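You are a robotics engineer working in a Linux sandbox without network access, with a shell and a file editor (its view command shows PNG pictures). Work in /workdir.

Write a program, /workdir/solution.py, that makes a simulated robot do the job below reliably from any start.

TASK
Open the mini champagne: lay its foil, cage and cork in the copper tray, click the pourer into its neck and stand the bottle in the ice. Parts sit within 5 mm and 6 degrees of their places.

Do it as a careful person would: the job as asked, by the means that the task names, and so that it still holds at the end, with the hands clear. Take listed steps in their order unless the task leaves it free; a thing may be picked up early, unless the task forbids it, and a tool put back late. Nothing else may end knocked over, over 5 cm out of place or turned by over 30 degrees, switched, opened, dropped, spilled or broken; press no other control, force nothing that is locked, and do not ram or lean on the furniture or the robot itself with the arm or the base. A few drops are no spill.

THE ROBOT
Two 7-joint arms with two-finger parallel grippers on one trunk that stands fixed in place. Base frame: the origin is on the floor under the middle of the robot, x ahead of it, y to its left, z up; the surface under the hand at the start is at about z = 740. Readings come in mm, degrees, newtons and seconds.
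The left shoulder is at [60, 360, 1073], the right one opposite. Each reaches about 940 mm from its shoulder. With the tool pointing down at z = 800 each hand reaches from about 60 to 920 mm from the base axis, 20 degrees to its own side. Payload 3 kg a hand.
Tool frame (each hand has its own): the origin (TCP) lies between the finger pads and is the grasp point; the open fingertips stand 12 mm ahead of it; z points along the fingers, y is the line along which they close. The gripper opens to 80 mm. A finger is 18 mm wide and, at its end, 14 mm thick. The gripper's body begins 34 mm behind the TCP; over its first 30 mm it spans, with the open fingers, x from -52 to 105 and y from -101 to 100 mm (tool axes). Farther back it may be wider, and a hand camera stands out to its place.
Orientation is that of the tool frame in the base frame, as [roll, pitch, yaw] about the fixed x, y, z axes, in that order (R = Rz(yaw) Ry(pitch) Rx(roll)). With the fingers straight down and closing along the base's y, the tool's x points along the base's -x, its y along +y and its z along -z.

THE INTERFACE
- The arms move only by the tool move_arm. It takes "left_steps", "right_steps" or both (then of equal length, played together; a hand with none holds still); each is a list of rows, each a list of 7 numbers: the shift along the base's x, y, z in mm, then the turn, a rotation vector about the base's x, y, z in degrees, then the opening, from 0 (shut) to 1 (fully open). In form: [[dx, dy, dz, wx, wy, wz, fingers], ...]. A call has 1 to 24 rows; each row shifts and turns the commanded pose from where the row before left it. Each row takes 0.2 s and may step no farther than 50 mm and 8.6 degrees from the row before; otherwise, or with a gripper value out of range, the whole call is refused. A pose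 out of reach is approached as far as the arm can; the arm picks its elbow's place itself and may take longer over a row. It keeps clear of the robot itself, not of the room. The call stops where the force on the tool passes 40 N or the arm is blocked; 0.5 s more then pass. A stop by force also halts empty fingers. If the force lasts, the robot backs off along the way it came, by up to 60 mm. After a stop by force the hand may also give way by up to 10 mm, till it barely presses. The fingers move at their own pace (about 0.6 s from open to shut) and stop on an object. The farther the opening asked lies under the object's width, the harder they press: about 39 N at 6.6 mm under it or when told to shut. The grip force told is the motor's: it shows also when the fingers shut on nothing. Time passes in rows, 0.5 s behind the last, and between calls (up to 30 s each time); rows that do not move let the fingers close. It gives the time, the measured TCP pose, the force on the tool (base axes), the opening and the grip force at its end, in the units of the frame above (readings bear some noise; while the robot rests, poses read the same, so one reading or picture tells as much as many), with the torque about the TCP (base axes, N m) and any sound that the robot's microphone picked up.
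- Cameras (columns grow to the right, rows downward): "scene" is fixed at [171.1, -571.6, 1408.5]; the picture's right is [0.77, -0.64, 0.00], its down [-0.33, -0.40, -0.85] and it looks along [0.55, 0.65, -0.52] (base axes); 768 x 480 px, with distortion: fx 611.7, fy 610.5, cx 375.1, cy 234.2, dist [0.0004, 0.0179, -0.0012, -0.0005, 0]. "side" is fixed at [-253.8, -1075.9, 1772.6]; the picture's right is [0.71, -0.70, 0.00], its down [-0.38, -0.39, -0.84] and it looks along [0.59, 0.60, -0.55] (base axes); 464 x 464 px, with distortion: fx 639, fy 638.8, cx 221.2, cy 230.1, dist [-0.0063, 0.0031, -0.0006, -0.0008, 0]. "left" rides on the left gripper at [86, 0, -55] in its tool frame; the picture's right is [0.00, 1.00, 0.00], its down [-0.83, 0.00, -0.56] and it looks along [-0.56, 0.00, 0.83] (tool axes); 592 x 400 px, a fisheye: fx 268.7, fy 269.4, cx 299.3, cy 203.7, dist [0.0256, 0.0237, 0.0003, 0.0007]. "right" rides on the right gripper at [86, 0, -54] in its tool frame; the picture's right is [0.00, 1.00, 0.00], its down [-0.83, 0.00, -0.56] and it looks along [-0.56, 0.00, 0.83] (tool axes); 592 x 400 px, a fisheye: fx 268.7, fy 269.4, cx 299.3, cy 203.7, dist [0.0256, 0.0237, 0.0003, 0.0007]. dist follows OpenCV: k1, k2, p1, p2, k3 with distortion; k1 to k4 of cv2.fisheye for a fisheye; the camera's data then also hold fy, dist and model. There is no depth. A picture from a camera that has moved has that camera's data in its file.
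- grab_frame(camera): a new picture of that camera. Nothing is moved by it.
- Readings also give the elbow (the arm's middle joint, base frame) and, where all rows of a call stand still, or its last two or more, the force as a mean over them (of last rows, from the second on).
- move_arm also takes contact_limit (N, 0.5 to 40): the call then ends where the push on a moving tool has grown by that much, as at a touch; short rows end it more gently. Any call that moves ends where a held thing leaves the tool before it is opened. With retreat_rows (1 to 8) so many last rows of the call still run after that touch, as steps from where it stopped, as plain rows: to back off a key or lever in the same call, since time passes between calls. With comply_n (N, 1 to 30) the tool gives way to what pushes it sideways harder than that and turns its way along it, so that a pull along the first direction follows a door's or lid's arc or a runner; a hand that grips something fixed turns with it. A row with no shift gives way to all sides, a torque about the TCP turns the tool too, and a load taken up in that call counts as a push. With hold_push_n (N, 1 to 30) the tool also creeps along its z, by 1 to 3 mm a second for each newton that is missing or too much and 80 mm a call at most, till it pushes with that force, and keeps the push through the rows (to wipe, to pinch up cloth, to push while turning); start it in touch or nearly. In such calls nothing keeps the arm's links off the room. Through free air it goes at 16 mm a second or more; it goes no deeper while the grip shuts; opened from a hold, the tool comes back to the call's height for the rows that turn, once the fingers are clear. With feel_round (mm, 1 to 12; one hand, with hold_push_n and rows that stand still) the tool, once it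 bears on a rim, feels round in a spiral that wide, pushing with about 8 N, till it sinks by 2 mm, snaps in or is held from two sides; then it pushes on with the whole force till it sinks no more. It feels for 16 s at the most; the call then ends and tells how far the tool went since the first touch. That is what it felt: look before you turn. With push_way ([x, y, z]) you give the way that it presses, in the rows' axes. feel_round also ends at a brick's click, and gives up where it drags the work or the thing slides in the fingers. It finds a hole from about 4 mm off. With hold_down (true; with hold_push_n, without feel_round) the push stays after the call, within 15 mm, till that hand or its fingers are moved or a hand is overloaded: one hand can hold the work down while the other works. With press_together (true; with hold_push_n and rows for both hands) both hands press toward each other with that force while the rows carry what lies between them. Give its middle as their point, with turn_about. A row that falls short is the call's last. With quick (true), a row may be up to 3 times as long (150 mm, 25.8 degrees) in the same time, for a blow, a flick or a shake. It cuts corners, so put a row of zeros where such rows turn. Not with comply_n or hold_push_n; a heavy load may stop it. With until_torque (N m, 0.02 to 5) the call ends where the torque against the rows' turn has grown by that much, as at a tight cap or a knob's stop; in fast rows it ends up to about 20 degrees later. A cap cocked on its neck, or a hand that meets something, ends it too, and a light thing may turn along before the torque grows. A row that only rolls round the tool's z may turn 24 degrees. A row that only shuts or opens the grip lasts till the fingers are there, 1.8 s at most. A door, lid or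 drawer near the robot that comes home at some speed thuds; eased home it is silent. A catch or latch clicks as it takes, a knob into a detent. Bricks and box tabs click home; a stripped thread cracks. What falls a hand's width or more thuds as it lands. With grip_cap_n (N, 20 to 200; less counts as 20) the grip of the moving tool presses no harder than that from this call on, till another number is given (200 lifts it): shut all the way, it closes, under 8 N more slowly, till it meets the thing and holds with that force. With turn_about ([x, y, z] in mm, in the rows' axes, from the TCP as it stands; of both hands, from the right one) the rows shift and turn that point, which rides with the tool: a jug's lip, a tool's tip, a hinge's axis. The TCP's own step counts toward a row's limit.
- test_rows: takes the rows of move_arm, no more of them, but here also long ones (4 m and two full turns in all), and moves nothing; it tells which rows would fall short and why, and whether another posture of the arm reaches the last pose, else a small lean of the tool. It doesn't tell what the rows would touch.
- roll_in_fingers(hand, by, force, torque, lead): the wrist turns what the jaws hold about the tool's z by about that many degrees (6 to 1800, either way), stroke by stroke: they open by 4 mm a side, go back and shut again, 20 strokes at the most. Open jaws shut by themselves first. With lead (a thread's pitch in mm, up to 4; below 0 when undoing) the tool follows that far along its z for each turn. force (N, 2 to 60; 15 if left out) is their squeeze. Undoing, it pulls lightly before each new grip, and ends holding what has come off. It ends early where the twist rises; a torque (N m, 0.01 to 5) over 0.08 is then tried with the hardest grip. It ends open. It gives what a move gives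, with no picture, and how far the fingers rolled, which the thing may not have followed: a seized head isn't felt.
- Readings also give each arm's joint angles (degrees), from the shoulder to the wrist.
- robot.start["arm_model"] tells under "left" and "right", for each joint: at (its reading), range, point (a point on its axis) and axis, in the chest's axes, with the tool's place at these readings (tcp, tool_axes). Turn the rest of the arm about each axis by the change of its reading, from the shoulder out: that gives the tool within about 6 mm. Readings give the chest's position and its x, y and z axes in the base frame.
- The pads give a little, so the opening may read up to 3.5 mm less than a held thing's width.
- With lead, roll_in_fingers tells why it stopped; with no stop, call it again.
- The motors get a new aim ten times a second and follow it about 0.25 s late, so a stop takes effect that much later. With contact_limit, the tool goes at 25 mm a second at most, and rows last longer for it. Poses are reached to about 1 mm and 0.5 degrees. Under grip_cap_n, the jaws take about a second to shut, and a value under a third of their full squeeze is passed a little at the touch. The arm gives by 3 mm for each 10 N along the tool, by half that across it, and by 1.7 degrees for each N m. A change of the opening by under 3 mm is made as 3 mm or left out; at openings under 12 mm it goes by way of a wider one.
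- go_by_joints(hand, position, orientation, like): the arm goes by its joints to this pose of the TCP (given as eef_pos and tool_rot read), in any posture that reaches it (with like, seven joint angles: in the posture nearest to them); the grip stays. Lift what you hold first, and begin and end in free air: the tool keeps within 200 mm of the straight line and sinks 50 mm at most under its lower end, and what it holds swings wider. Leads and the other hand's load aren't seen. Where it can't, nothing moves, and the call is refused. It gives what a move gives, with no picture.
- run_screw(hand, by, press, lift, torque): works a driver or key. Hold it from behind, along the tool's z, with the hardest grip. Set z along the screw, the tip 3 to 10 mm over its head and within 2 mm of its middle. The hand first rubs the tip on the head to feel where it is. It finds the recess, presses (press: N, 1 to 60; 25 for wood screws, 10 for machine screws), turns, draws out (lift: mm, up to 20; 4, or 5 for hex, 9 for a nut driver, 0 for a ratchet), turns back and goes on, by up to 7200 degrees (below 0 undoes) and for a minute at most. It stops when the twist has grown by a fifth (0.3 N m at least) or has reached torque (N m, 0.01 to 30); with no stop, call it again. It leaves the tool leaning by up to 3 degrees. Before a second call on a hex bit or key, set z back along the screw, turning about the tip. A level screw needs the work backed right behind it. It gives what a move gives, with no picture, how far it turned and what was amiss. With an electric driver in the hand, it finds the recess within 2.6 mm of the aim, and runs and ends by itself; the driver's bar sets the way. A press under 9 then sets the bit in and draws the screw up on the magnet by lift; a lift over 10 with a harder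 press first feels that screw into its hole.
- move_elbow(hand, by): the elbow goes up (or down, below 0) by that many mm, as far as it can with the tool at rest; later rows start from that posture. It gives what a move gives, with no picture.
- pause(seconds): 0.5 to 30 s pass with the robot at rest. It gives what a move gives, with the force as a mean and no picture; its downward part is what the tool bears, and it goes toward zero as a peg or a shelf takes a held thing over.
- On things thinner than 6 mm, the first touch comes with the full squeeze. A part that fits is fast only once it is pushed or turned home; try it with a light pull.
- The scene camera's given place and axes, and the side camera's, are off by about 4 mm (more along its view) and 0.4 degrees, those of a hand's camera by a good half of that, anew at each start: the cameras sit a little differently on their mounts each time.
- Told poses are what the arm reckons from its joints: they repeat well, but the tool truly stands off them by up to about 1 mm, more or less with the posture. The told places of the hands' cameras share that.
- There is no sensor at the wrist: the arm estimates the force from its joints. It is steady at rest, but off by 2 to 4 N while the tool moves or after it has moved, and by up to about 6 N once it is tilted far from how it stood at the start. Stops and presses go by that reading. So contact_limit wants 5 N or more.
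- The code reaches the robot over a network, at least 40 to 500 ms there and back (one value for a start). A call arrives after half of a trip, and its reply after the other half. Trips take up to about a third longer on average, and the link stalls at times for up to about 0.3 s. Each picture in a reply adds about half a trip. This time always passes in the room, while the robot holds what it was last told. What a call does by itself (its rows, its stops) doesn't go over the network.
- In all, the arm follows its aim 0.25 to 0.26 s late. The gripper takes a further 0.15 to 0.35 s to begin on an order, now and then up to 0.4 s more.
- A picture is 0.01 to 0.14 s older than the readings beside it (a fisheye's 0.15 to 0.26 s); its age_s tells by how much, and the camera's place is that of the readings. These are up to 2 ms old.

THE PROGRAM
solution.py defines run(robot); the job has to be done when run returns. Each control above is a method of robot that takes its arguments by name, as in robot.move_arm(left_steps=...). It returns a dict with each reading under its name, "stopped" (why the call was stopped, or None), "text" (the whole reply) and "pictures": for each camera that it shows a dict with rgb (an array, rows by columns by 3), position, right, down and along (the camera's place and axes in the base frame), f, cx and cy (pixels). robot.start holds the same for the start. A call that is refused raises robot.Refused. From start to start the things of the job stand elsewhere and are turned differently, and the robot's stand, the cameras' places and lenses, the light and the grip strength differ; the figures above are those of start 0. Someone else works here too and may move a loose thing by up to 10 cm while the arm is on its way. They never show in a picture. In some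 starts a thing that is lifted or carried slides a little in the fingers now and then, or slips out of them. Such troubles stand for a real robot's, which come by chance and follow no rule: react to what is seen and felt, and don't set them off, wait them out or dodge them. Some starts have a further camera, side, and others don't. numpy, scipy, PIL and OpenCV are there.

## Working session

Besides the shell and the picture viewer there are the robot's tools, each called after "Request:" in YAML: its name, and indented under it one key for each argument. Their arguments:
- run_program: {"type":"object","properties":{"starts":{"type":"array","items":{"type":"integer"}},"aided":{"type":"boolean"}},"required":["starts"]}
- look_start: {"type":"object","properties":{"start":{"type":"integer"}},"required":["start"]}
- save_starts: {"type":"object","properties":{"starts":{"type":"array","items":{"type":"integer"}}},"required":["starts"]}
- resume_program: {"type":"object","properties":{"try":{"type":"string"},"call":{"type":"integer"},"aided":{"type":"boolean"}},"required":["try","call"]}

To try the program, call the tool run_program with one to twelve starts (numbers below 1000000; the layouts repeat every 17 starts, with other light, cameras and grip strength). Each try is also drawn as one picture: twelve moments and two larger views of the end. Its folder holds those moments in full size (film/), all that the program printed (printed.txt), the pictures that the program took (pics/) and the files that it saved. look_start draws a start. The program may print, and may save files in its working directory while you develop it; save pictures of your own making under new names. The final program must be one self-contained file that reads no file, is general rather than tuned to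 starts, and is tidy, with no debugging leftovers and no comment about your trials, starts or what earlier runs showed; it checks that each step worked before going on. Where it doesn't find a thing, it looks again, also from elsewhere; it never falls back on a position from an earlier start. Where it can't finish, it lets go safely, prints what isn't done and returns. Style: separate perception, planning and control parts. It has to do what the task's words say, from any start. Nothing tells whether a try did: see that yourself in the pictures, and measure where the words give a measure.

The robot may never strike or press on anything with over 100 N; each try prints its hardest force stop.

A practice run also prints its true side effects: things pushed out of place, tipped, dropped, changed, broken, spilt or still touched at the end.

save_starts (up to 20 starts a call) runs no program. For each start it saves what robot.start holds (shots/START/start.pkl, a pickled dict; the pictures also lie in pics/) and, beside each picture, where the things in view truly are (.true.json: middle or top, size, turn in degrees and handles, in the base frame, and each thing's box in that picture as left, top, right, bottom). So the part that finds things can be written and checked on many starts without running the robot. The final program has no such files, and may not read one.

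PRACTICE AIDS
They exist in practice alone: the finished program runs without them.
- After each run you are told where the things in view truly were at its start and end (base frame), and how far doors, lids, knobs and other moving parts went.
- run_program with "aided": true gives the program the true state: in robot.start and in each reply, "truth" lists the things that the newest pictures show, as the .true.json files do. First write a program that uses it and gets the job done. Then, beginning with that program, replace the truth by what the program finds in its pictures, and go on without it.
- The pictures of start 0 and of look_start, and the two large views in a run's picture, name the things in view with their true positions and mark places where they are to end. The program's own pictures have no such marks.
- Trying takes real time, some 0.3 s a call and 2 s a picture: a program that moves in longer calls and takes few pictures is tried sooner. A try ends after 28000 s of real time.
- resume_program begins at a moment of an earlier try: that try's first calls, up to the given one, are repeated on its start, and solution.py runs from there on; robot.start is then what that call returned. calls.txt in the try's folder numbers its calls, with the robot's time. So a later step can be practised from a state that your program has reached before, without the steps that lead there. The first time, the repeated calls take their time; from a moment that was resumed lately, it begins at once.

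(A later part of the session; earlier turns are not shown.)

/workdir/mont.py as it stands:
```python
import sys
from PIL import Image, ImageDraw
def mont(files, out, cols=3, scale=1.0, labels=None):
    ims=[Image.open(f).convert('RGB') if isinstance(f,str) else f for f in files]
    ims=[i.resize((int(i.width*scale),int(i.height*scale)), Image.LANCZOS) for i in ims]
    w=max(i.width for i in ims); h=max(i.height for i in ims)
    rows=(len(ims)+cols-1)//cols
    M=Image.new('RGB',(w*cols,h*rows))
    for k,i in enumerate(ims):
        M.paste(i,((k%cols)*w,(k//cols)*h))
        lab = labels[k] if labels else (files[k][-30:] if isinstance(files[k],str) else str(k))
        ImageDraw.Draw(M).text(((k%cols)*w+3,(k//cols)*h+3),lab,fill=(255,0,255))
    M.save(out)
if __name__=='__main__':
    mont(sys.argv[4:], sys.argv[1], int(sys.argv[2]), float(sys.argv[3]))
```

View /workdir/view/a.png

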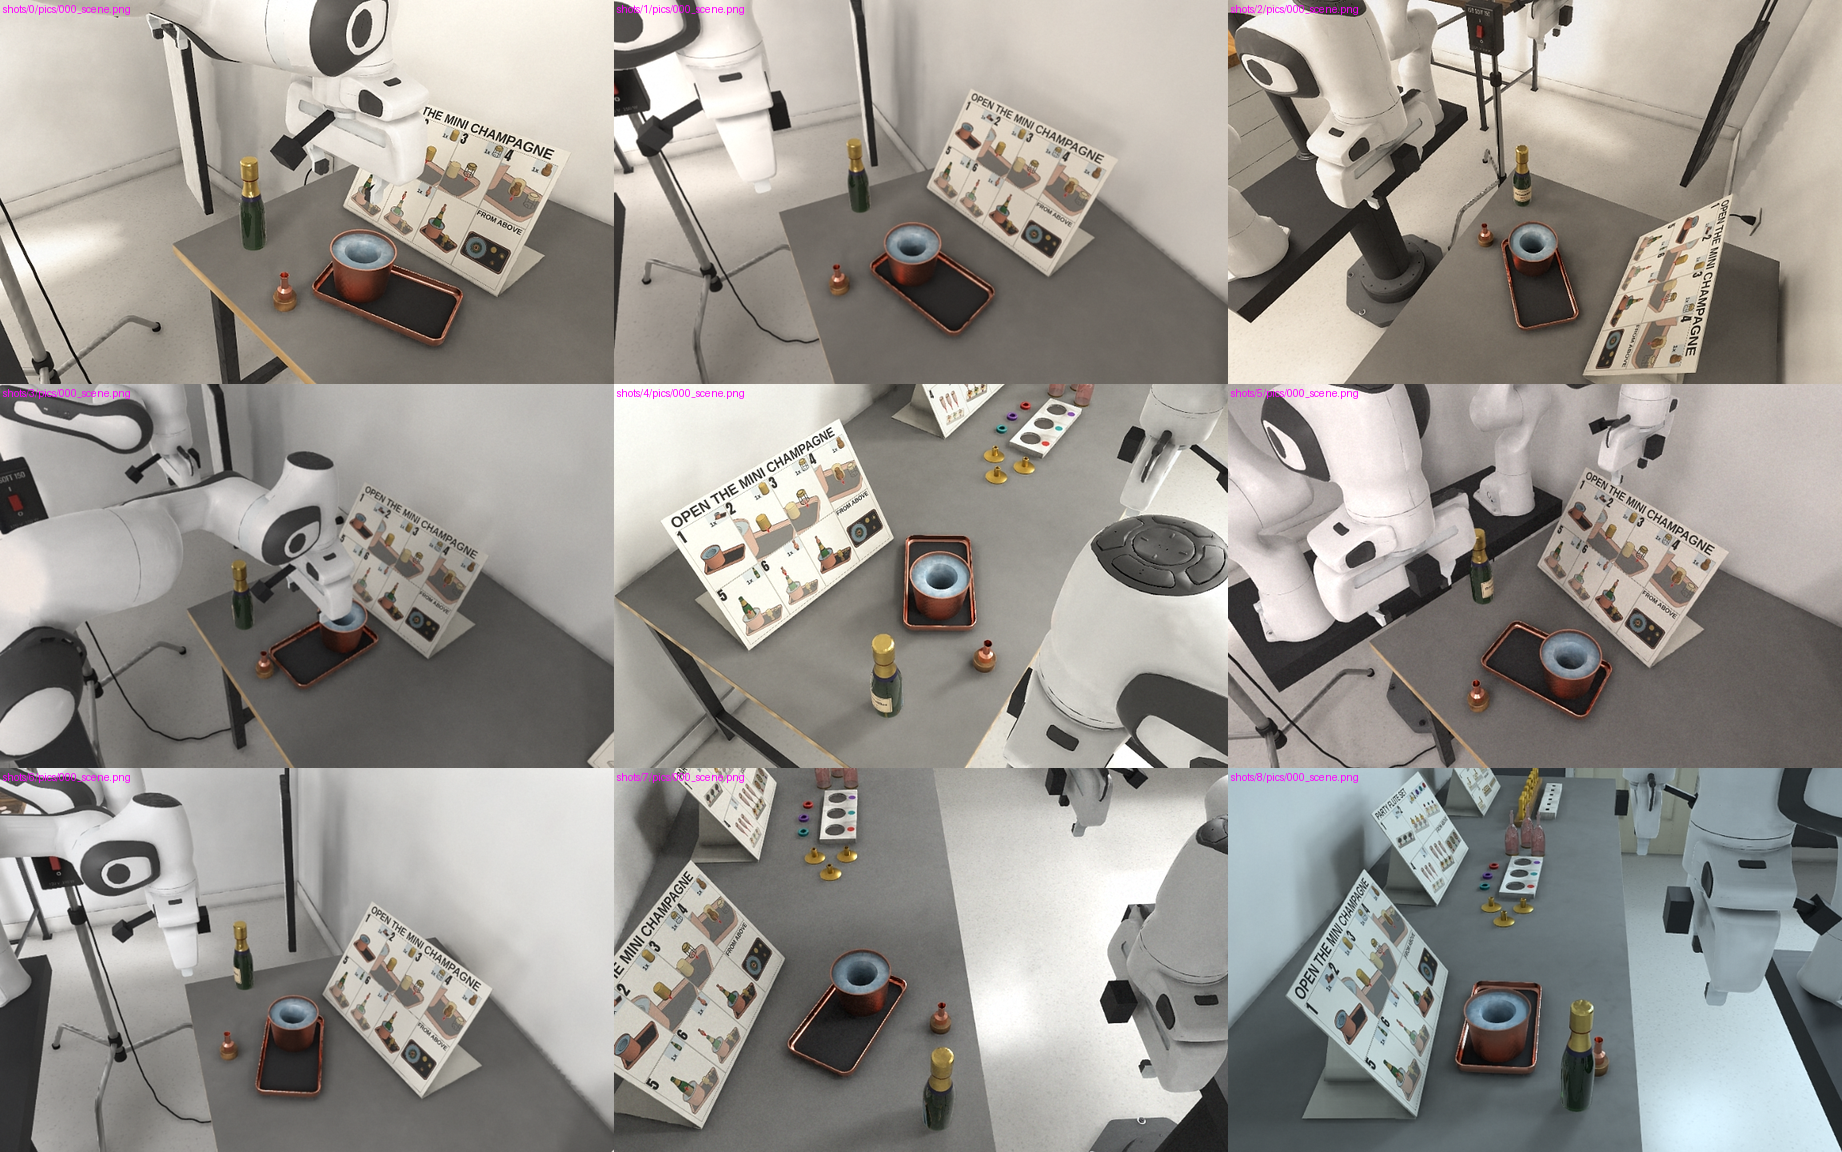

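View /workdir/view/b.png

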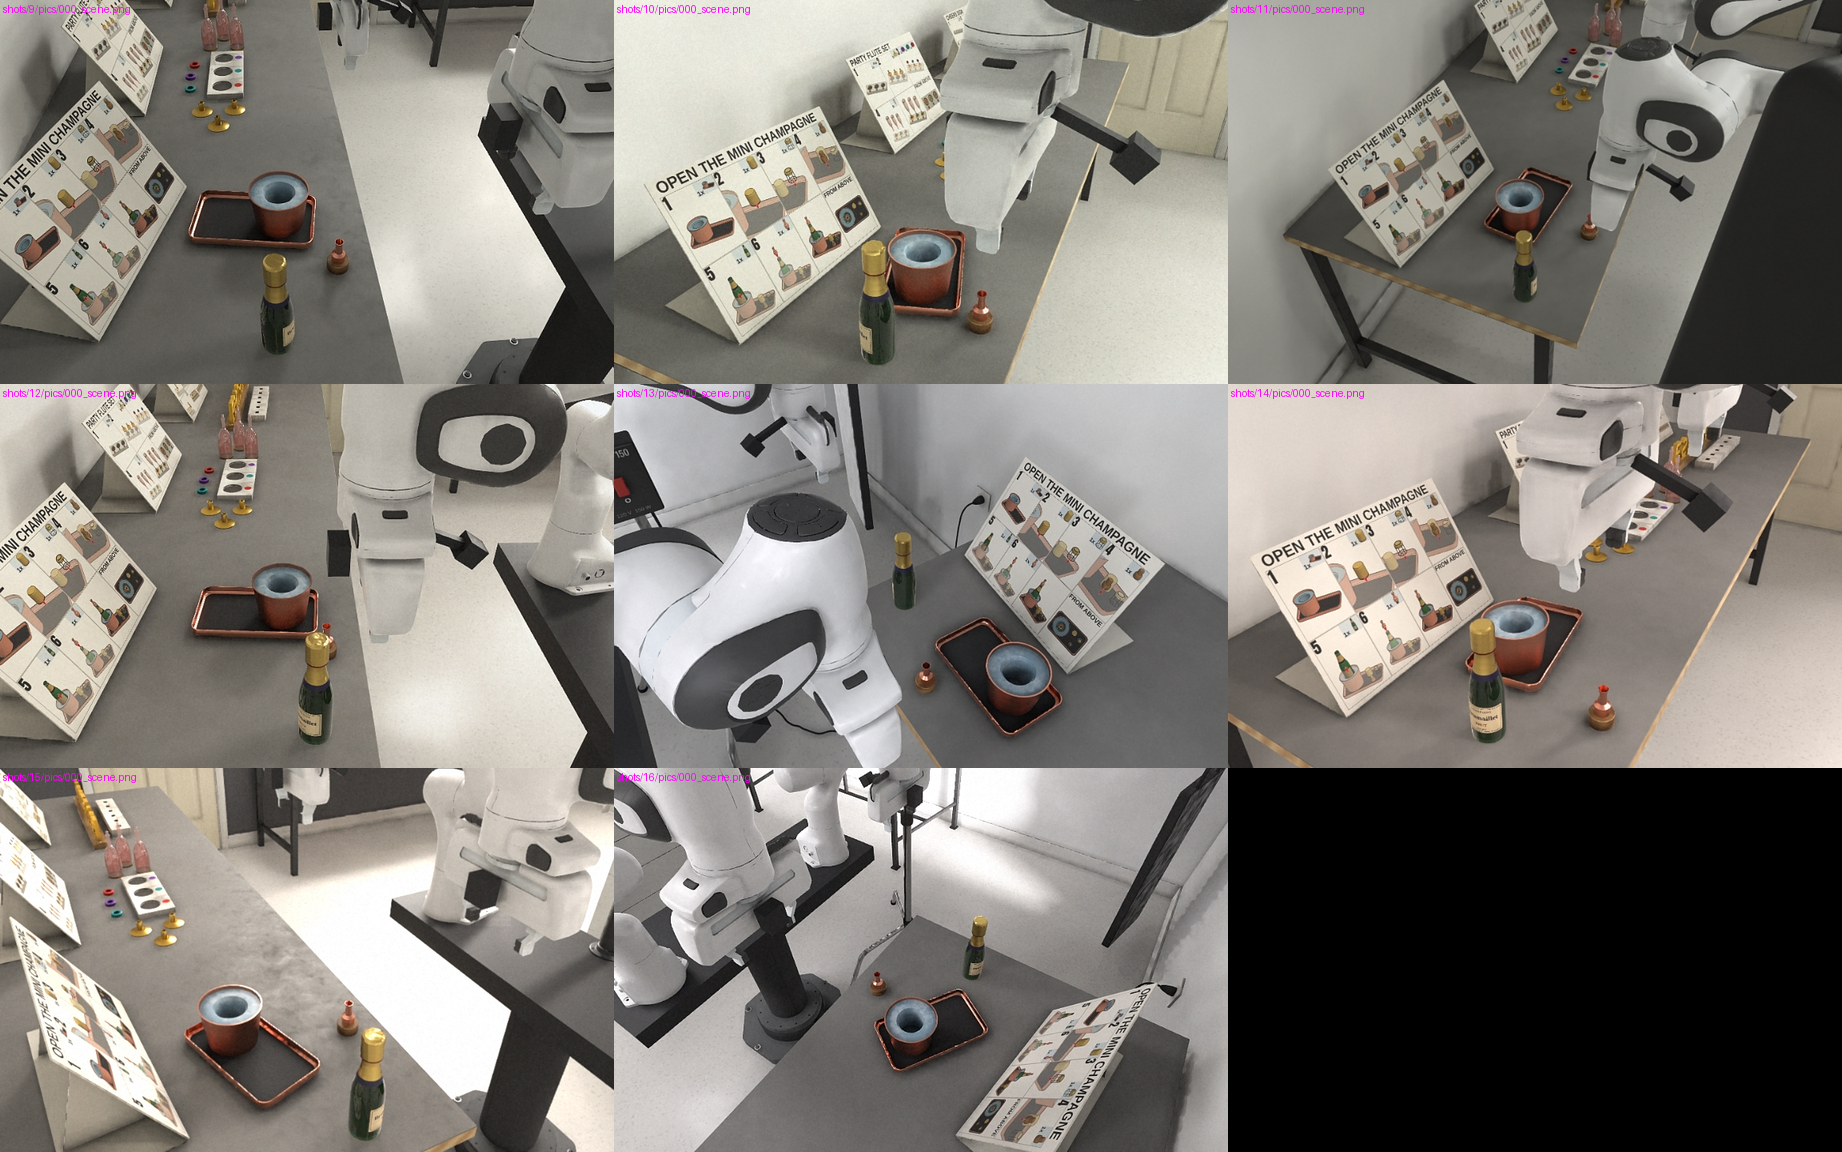

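```bash
cd /workdir; python3 -c "
from PIL import Image
im=Image.open('shots/4/pics/000_scene.png').crop((40,30,370,350)); im.resize((im.width*4,im.height*4),Image.LANCZOS).save('view/a.png')
im=Image.open('shots/14/pics/000_scene.png').crop((20,100,540,470)); im.resize((im.width*3,im.height*3),Image.LANCZOS).save('view/b.png')
"
```

```text
(no output)
```

View /workdir/view/a.png

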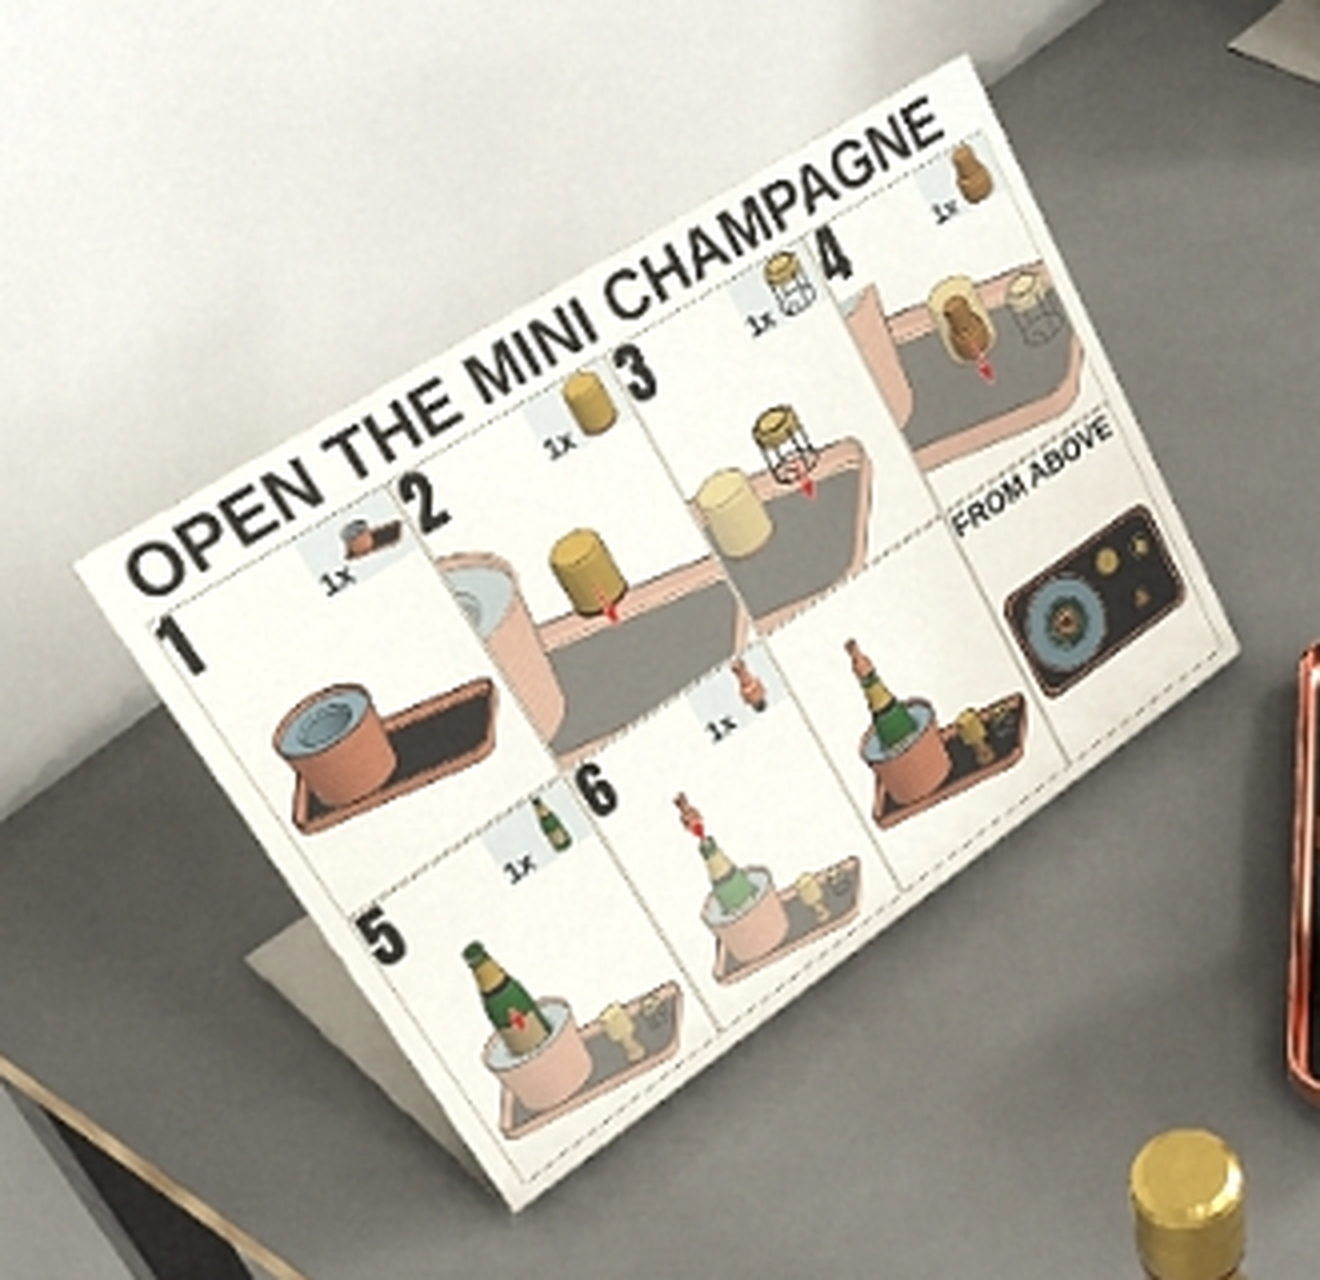

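View /workdir/view/b.png

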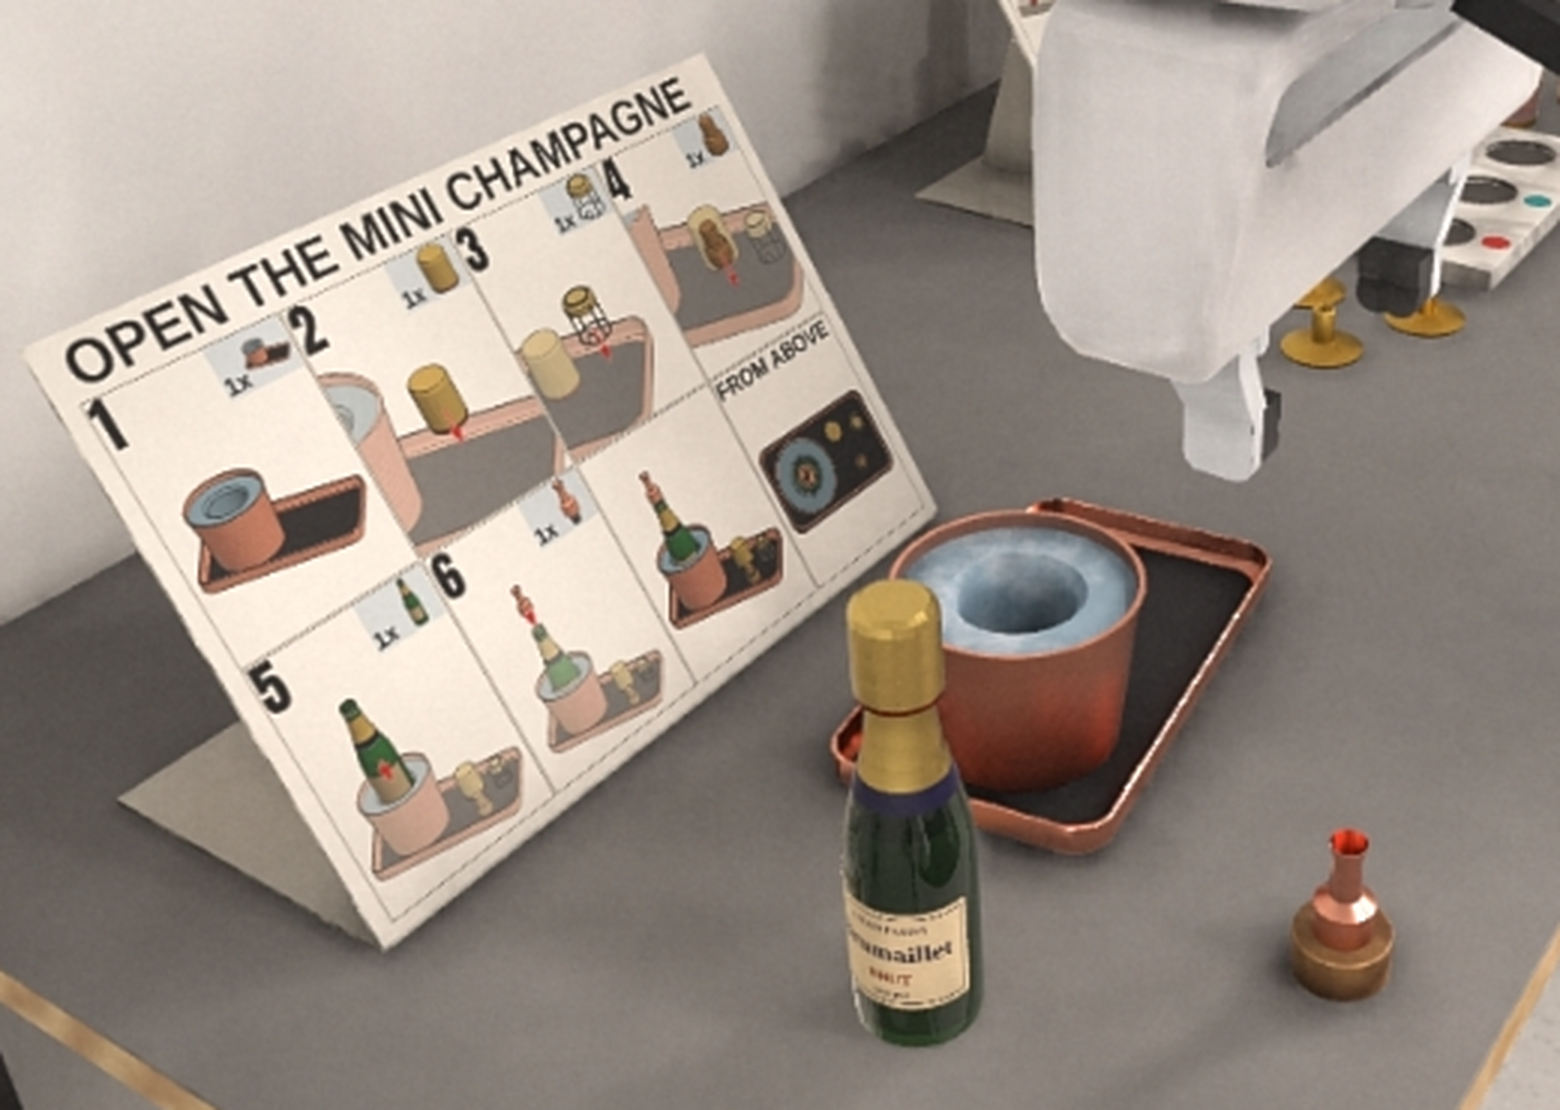

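Request:
look_start:
  start: 5

```text
time: 0.0
left_eef_pos: [542.2, 234.7, 1100.6]
left_tool_rot: [-179.8, 0.0, -179.8]
left_force: [0.0, 0.0, 0.0]
left_moment: [0.0, 0.0, 0.0]
left_width: 80.1
left_grip_force: 0.0
left_joint angles: [8.1, -9.8, 6.1, 125.2, 1.3, 64.4, 13.8]
left_elbow: [86.0, 347.0, 1398.0]
right_eef_pos: [554.0, -299.5, 1127.6]
right_tool_rot: [-180.0, 0.0, -180.0]
right_force: [0.0, 0.0, 0.0]
right_moment: [0.0, 0.0, 0.0]
right_width: 80.1
right_grip_force: 0.0
right_joint angles: [3.1, -10.8, 3.7, 122.3, 0.7, 68.4, 6.4]
right_elbow: [80.9, -354.2, 1398.7]
chest position: [-0.1, 0.1, 1072.9]
chest axes: [[1.0, 0.0, 0.0], [0.0, 1.0, 0.0], [0.0, 0.0, 1.0]]
pictures: runs/002_start5/pics/000_scene.png, runs/002_start5/pics/000_right.png, runs/002_start5/pics/000_left.png, runs/002_start5/pics/000_side.png
```

View /workdir/runs/002_start5/pics/000_scene.png

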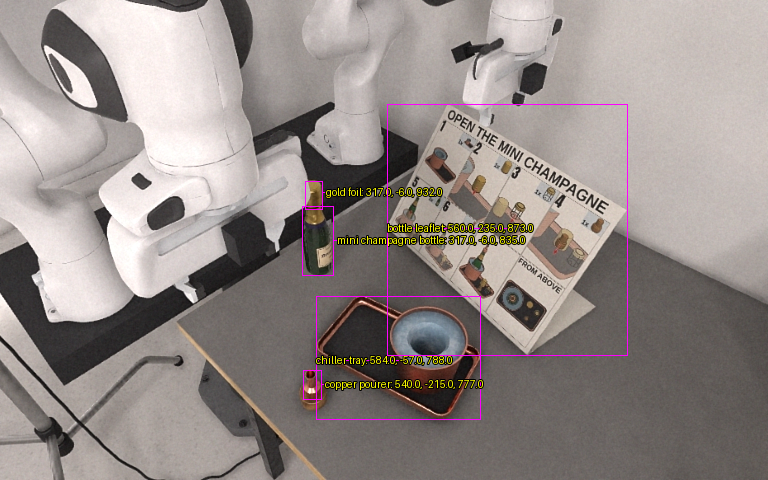

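```bash
cd /workdir; python3 mont.py view/a.png 3 1.0 shots/{1,2,3,5,7,8,12,13,16}/pics/000_right.png; ls runs/*; cat shots/5/pics/000_scene.true.json
```

```text
pics
{"time_s": 0.0, "things": [{"name": "chiller tray", "centre": [584.0, -57.0, 788.0], "size": [260.0, 150.0, 96.0], "yaw": -167.0, "tilt": 0, "foot_top_z": [740.0, 836.0], "box": [316, 296, 480, 419]}, {"name": "mini champagne bottle", "centre": [317.0, -6.0, 835.0], "size": [56.0, 56.0, 190.0], "yaw": 121.0, "tilt": 0, "foot_top_z": [740.0, 930.0], "box": [302, 206, 333, 275]}, {"name": "gold foil", "centre": [317.0, -6.0, 932.0], "size": [36.0, 36.0, 42.0], "yaw": 121.0, "tilt": 0, "foot_top_z": [910.0, 953.0], "box": [305, 181, 322, 209]}, {"name": "copper pourer", "centre": [540.0, -215.0, 777.0], "size": [27.0, 27.0, 68.0], "yaw": 0.0, "tilt": 0, "foot_top_z": [743.0, 811.0], "box": [303, 370, 321, 399]}, {"name": "bottle leaflet", "centre": [560.0, 235.0, 873.0], "size": [420.0, 193.0, 265.0], "yaw": -11.0, "tilt": 0, "foot_top_z": [740.0, 1005.0], "box": [387, 104, 627, 355]}]}
```

View /workdir/view/a.png

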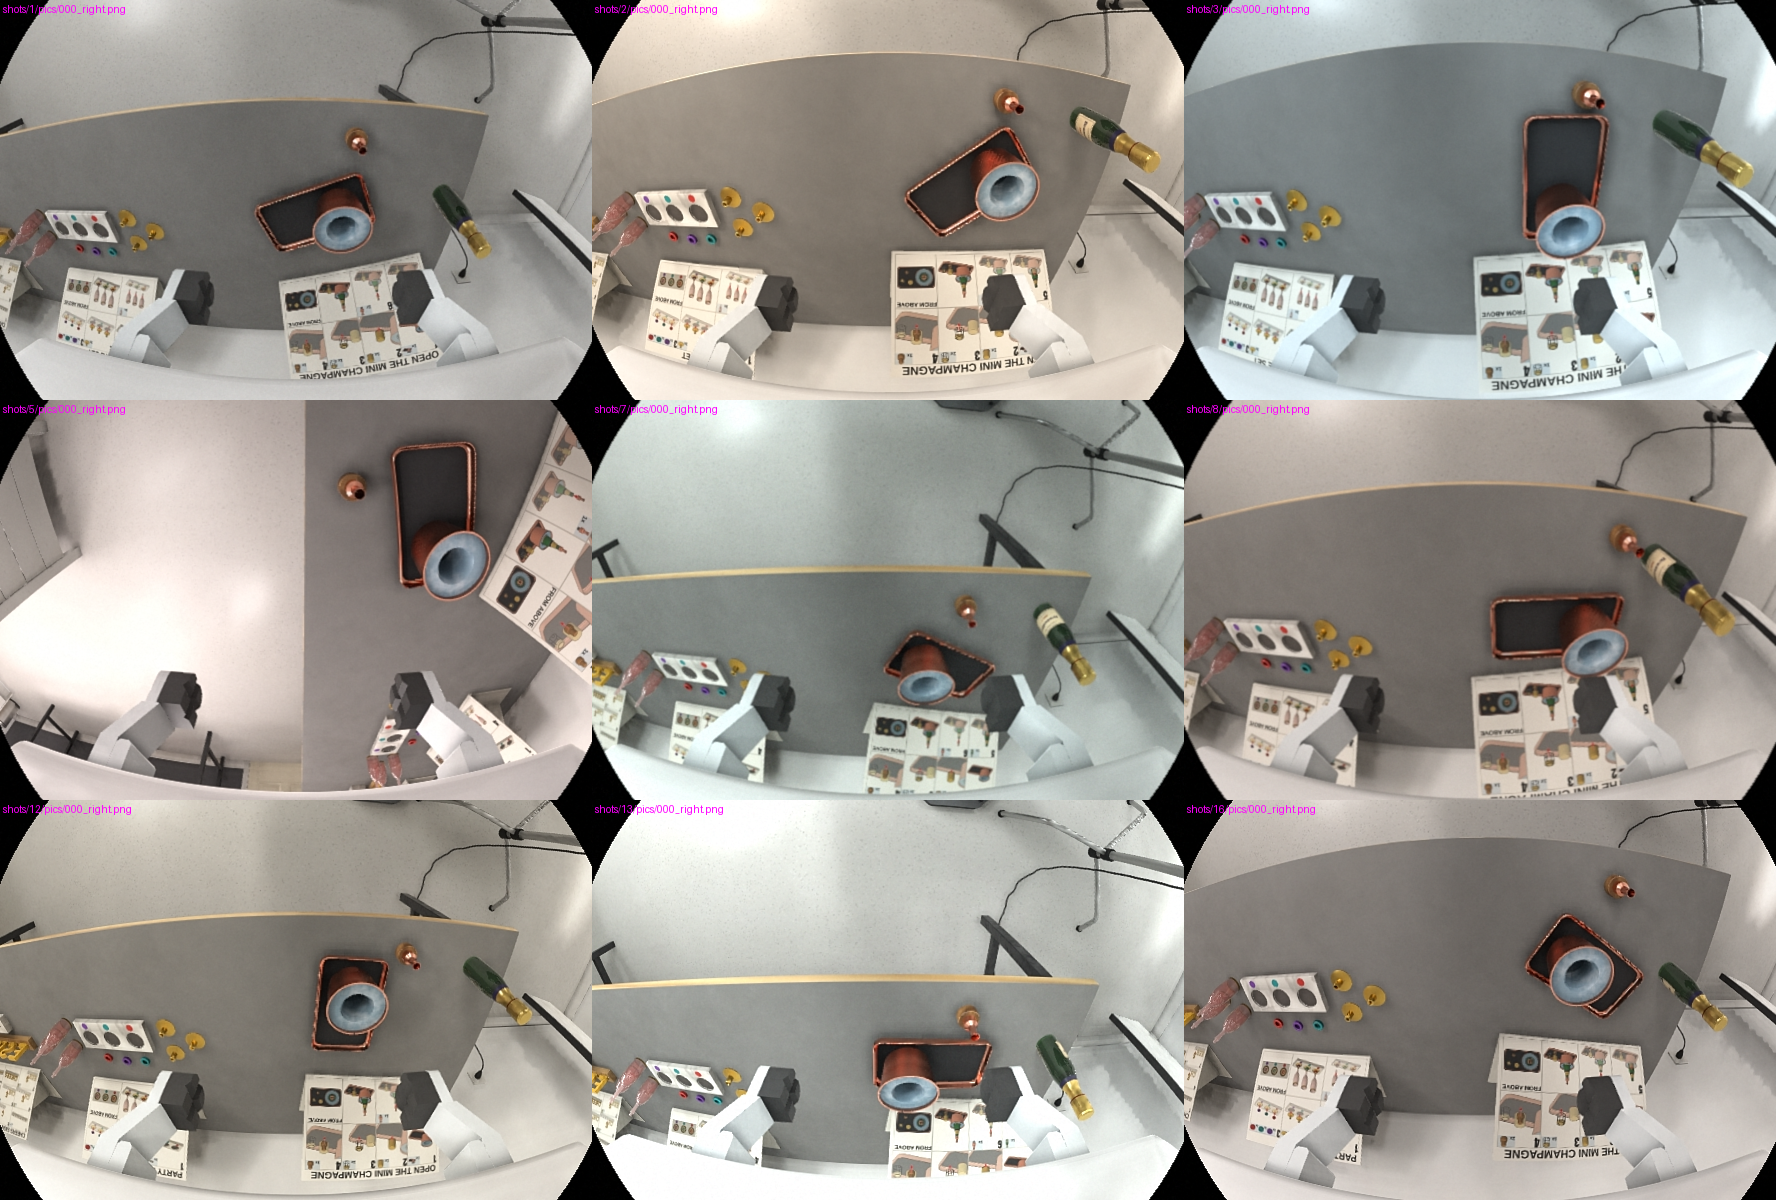

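```bash
cd /workdir; mkdir -p dev; cat > dev/camlib.py <<'E'
import json, pickle, numpy as np, cv2
from PIL import Image
class Cam:
    def __init__(s, d, rgb=None):
        s.pos=np.array(d['position'],float)
        R=np.array([d['right'],d['down'],d['along']],float)
        u,_,vt=np.linalg.svd(R); s.R=u@vt
        s.fx=d['f']; s.fy=d.get('fy',d['f']); s.cx=d['cx']; s.cy=d['cy']
        s.dist=np.array(d.get('dist',[0]*5),float); s.fish=d.get('model')=='fisheye'
        s.rgb=d.get('rgb') if rgb is None else rgb
    def project(s,P):
        P=np.asarray(P,float); q=(P-s.pos)@s.R.T
        x,y,z=q[...,0],q[...,1],q[...,2]
        if s.fish:
            r=np.hypot(x,y)+1e-9; t=np.arctan2(r,z); k=s.dist; t2=t*t
            d=t*(1+t2*(k[0]+t2*(k[1]+t2*(k[2]+t2*k[3]))))
            a,b=x*d/r,y*d/r
        else:
            k=s.dist; x=x/z; y=y/z; r2=x*x+y*y; g=1+r2*(k[0]+r2*(k[1]+r2*k[4]))
            a=x*g+2*k[2]*x*y+k[3]*(r2+2*x*x); b=y*g+k[2]*(r2+2*y*y)+2*k[3]*x*y
        return np.stack([a*s.fx+s.cx,b*s.fy+s.cy],-1)
    def ray(s,uv):
        uv=np.asarray(uv,float); a=(uv[...,0]-s.cx)/s.fx; b=(uv[...,1]-s.cy)/s.fy; k=s.dist
        if s.fish:
            d=np.hypot(a,b)+1e-12; t=d.copy()
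            for _ in range(12):
                t2=t*t; t=t-(t*(1+t2*(k[0]+t2*(k[1]+t2*(k[2]+t2*k[3]))))-d)/(1+t2*(3*k[0]+t2*(5*k[1]+t2*(7*k[2]+9*t2*k[3]))))
            q=np.stack([a/d*np.sin(t),b/d*np.sin(t),np.cos(t)],-1)
        else:
            x,y=a,b
            for _ in range(10):
                r2=x*x+y*y; g=1+r2*(k[0]+r2*(k[1]+r2*k[4]))
                x,y=(a-2*k[2]*x*y-k[3]*(r2+2*x*x))/g,(b-k[2]*(r2+2*y*y)-2*k[3]*x*y)/g
            q=np.stack([x,y,np.ones_like(x)],-1); q/=np.linalg.norm(q,axis=-1,keepdims=True)
        return q@s.R
    def onz(s,uv,z):
        r=s.ray(uv); return s.pos+r*((z-s.pos[2])/r[...,2])[...,None]
def load(png):
    return Cam(json.load(open(png[:-4]+'.json')), np.array(Image.open(png).convert('RGB')))
def tri(obs):
    A=np.zeros((3,3)); b=np.zeros(3)
    for c,uv in obs:
        r=c.ray(uv); M=np.eye(3)-np.outer(r,r); A+=M; b+=M@c.pos
    return np.linalg.solve(A,b)
def ortho(c,o,ex,ey,w,h,s):
    """resample the plane o + u ex + v ey (u in 0..w, v in 0..h) at s px/mm"""
    u,v=np.meshgrid((np.arange(int(w*s))+.5)/s,(np.arange(int(h*s))+.5)/s)
    P=np.array(o)+u[...,None]*np.array(ex)+v[...,None]*np.array(ey)
    uv=c.project(P).astype(np.float32)
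    return cv2.remap(c.rgb,uv[...,0],uv[...,1],cv2.INTER_CUBIC)
E
cd dev; python3 -c "
from camlib import *
c=load('../shots/6/pics/000_scene.png')
# corners in the 0.8-scaled montage
bl=c.onz(np.array([323,994-768])/0.8,740); br=c.onz(np.array([446,1097-768])/0.8,740)
print(bl,br,np.linalg.norm(bl-br))
ex=(br-bl)/np.linalg.norm(br-bl)
for p,px in ((bl,[372,901-768]),(br,[521,988-768])):
    r=c.ray(np.array(px)/0.8); t=((p-c.pos)@ex)/(r@ex); print(c.pos+t*r)
    print(c.onz(np.array(px)/0.8,1005))
"

```

```text
[930.698331   51.0322724 740.       ] [1086.57116715 -371.80365418  740.        ] 450.6512641294621
[1082.6255166   107.03820714  989.39409053]
[1071.16447388   83.08756082 1005.        ]
[1264.4021293  -306.24863702  971.83979366]
[1232.55375933 -337.60211753 1005.        ]
```

```bash
cd /workdir; cat > dev/xlib.py <<'E'
import numpy as np, cv2, json, pickle
from scipy.spatial.transform import Rotation as Rot
def rpy(r): return Rot.from_euler('xyz', r, degrees=True).as_matrix()
def frame(az, tilt, flip=False):
    """tool z tilted `tilt` deg from straight down towards azimuth az; camera on the near/under side unless flip"""
    R = Rot.from_euler('z', az, degrees=True).as_matrix() @ Rot.from_euler('y', -tilt, degrees=True).as_matrix() @ np.diag([-1., 1, -1])
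    return R @ np.diag([-1., -1, 1]) if flip else R
def short(r, hands=('left','right')):
    s=f"t={r['time']:.1f} stop={r['stopped']}"
    for h in hands:
        s+=f"\n   {h[0]} p={r[h+'_eef_pos']} r={r[h+'_tool_rot']} F={r[h+'_force']} M={r[h+'_moment']} w={r[h+'_width']} g={r[h+'_grip_force']} q={r[h+'_joint angles']}"
    for k in r:
        if 'sound' in k: s+=f"\n   {k}: {r[k]}"
    return s
class X:
    def __init__(s, robot):
        s.rb=robot; s.r=robot.start
        s.g={h:min(1,s.r[h+'_width']/80) if s.r[h+'_grip_force']<3 else 0 for h in ('left','right')}
    def pose(s,h): return np.array(s.r[h+'_eef_pos'],float), rpy(s.r[h+'_tool_rot'])
    def rows(s,h,p=None,R=None,g=None,step=40,rstep=8,n=None):
        p0,R0=s.pose(h)
        d=np.zeros(3) if p is None else np.array(p,float)-p0
        w=np.zeros(3) if R is None else Rot.from_matrix(R@R0.T).as_rotvec(degrees=True)
        if g is not None: s.g[h]=g
        n=n or max(1,int(np.ceil(max(np.linalg.norm(d)/step,np.linalg.norm(w)/rstep))))
        return [[*map(float,d/n),*map(float,w/n),float(s.g[h])] for _ in range(n)]
    def play(s,h,rows,quiet=False,**kw):
        for i in range(0,len(rows),24):
            s.r=s.rb.move_arm(**{h+'_steps':rows[i:i+24]},**kw)
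            if not quiet or s.r['stopped']: print(short(s.r,(h,)))
            if s.r['stopped']: break
        return s.r
    def go(s,h,p=None,R=None,g=None,step=40,rstep=8,n=None,quiet=False,**kw):
        return s.play(h,s.rows(h,p,R,g,step,rstep,n),quiet,**kw)
    def by(s,h,d,n=1,w=(0,0,0),g=None,**kw):
        if g is not None: s.g[h]=g
        return s.play(h,[[*(float(x)/n for x in d),*(float(x)/n for x in w),float(s.g[h])]]*n,**kw)
    def pic(s,c):
        r=s.rb.grab_frame(camera=c); return r
    def truth(s,r=None):
        for t in (r or s.r).get('truth',[]): print('    T',t)
E
cat > dev/x1.py <<'E'
def run(robot):
    x=X(robot)
    bl=np.array([935.,45,740]); br=np.array([1080.,-360,740]); ex=(br-bl)/np.linalg.norm(br-bl); ey=np.array([-ex[1],ex[0],0]); up=.5*ey+np.array([0,0,.866]); nn=-.866*ey+np.array([0,0,.5])
    az=np.degrees(np.arctan2(ey[1],ey[0]))
    mid=(bl+br)/2
    print(robot.test_rows(right_steps=[[300,0,0,0,-60,0,1]]))
    first=True
    for u,v,d,tilt in ((0,170,260,60),(155,100,200,65),(155,75,150,75),(60,130,160,70),(150,200,150,75),(50,200,150,75),(-50,200,150,75),(-60,150,190,70),(-140,150,190,70)):
        R=frame(az,tilt); cam=mid+u*ex+v*up+d*nn
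        p=cam-R@np.array([86,0,-55])
        print('goal',p)
        r=x.go('right',p,R)
        if first: print(r['text'], r.keys(), r['pictures'].keys()); first=False
        x.by('right',(0,0,0),quiet=True)
        r=x.pic('right')
    print(r['text'], r.keys())
    x.truth(r)
E
cat dev/xlib.py dev/x1.py > solution.py
```

```text
(no output)
```

Request:
run_program:
  starts: [6]
  aided: true

```text
start 6: the program ran to its end; ended at 25 s after 28 calls; force stops 0; side effects: none; picture: runs/003_start6/film.png
truly, at the start (base frame, mm): chiller tray middle [784.0, -140.0, 788.0], turned -111.0 degrees; mini champagne bottle middle [729.0, 165.0, 835.0], turned -103.0 degrees; gold foil middle [729.0, 165.0, 932.0], turned -103.0 degrees; copper pourer middle [635.0, -90.0, 777.0], turned -90.0 degrees
truly, at the end (base frame, mm): chiller tray middle [784.0, -140.0, 788.0], turned -111.0 degrees; mini champagne bottle middle [729.0, 165.0, 835.0], turned -103.0 degrees; gold foil middle [729.0, 165.0, 932.0], turned -103.0 degrees; copper pourer middle [635.0, -90.0, 777.0], turned -90.0 degrees; bottle leaflet middle [1072.0, -130.0, 873.0], turned -76.0 degrees
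=[-179.7, 62.6, -159.7] F=[-1.9, 1.6, 2.3] M=[-0.02, 0.08, -0.2] w=80.0 g=0.0 q=[-0.2, 80.1, 27.1, 24.6, 0.0, 17.5, -30.5]
goal [1043.72639034 -309.16469828  948.78457358]
t=9.5 stop=None
   r p=[996.1, -256.3, 1015.7] r=[180.0, 63.3, -160.0] F=[-1.4, 2.3, 1.2] M=[-0.11, 0.21, -0.47] w=80.0 g=0.1 q=[-1.5, 78.8, 28.3, 28.3, 0.4, 15.0, -31.8]
goal [1034.82011756 -211.4482616   994.5824575 ]
t=11.9 stop=None
   r p=[996.0, -255.1, 1014.6] r=[-179.9, 63.3, -159.9] F=[-3.0, 1.7, 1.6] M=[0.03, -0.21, -0.17] w=80.0 g=0.0 q=[-1.5, 78.7, 28.4, 28.7, 0.2, 14.7, -31.7]
goal [1100.88344329 -283.39026719 1057.03457358]
t=14.1 stop=None
   r p=[996.1, -255.6, 1016.1] r=[-179.9, 63.3, -159.9] F=[-0.1, 2.0, -0.2] M=[-0.05, -0.1, -0.21] w=80.0 g=0.0 q=[-1.6, 78.5, 28.4, 28.9, 0.2, 14.7, -31.7]
goal [1067.17618278 -189.24240163 1057.03457358]
t=16.2 stop=None
   r p=[996.0, -255.5, 1016.0] r=[-179.9, 63.3, -160.0] F=[-0.3, 2.0, -0.1] M=[-0.05, -0.11, -0.21] w=80.0 g=0.1 q=[-1.6, 78.5, 28.4, 28.9, 0.2, 14.7, -31.7]
goal [1033.46892227  -95.09453607 1057.03457358]
t=18.4 stop=None
   r p=[996.2, -251.9, 1017.1] r=[-179.3, 63.7, -159.9] F=[-1.8, 2.0, 0.8] M=[-0.04, -0.18, -0.38] w=80.0 g=0.0 q=[-0.1, 80.1, 27.1, 25.5, 0.2, 15.4, -30.6]
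goal [ 979.32657603 -103.85724316 1026.9024575 ]
t=21.0 stop=None
   r p=[985.0, -177.8, 1021.5] r=[-179.8, 66.8, -159.9] F=[-1.9, 1.9, 2.7] M=[-0.21, 0.05, -0.35] w=80.0 g=0.0 q=[5.6, 80.1, 22.9, 26.5, -0.8, 9.5, -23.8]
goal [ 952.36076762  -28.53895072 1026.9024575 ]
t=23.9 stop=None
   r p=[966.4, -104.2, 1024.1] r=[-179.5, 68.4, -159.6] F=[-1.7, 0.9, 1.5] M=[0.05, -0.09, 0.04] w=80.0 g=0.0 q=[13.7, 82.3, 11.4, 22.2, 0.6, 7.8, -13.0]
taken dict_keys(['stopped', 'text', 'taken', 'truth', 'pictures'])
    T {'name': 'chiller tray', 'centre': [784.0, -140.0, 788.0], 'size': [260.0, 150.0, 96.0], 'yaw': -111.0, 'tilt': 0, 'foot_top_z': [740.0, 836.0]}
    T {'name': 'mini champagne bottle', 'centre': [729.0, 165.0, 835.0], 'size': [56.0, 56.0, 190.0], 'yaw': -103.0, 'tilt': 0, 'foot_top_z': [740.0, 930.0]}
    T {'name': 'gold foil', 'centre': [729.0, 165.0, 932.0], 'size': [36.0, 36.0, 42.0], 'yaw': -103.0, 'tilt': 0, 'foot_top_z': [910.0, 953.0]}
    T {'name': 'copper pourer', 'centre': [635.0, -90.0, 777.0], 'size': [27.0, 27.0, 68.0], 'yaw': -90.0, 'tilt': 0, 'foot_top_z': [743.0, 811.0]}
    T {'name': 'bottle leaflet', 'centre': [1072.0, -130.0, 873.0], 'size': [420.0, 193.0, 265.0], 'yaw': -76.0, 'tilt': 0, 'foot_top_z': [740.0, 1005.0]}
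```

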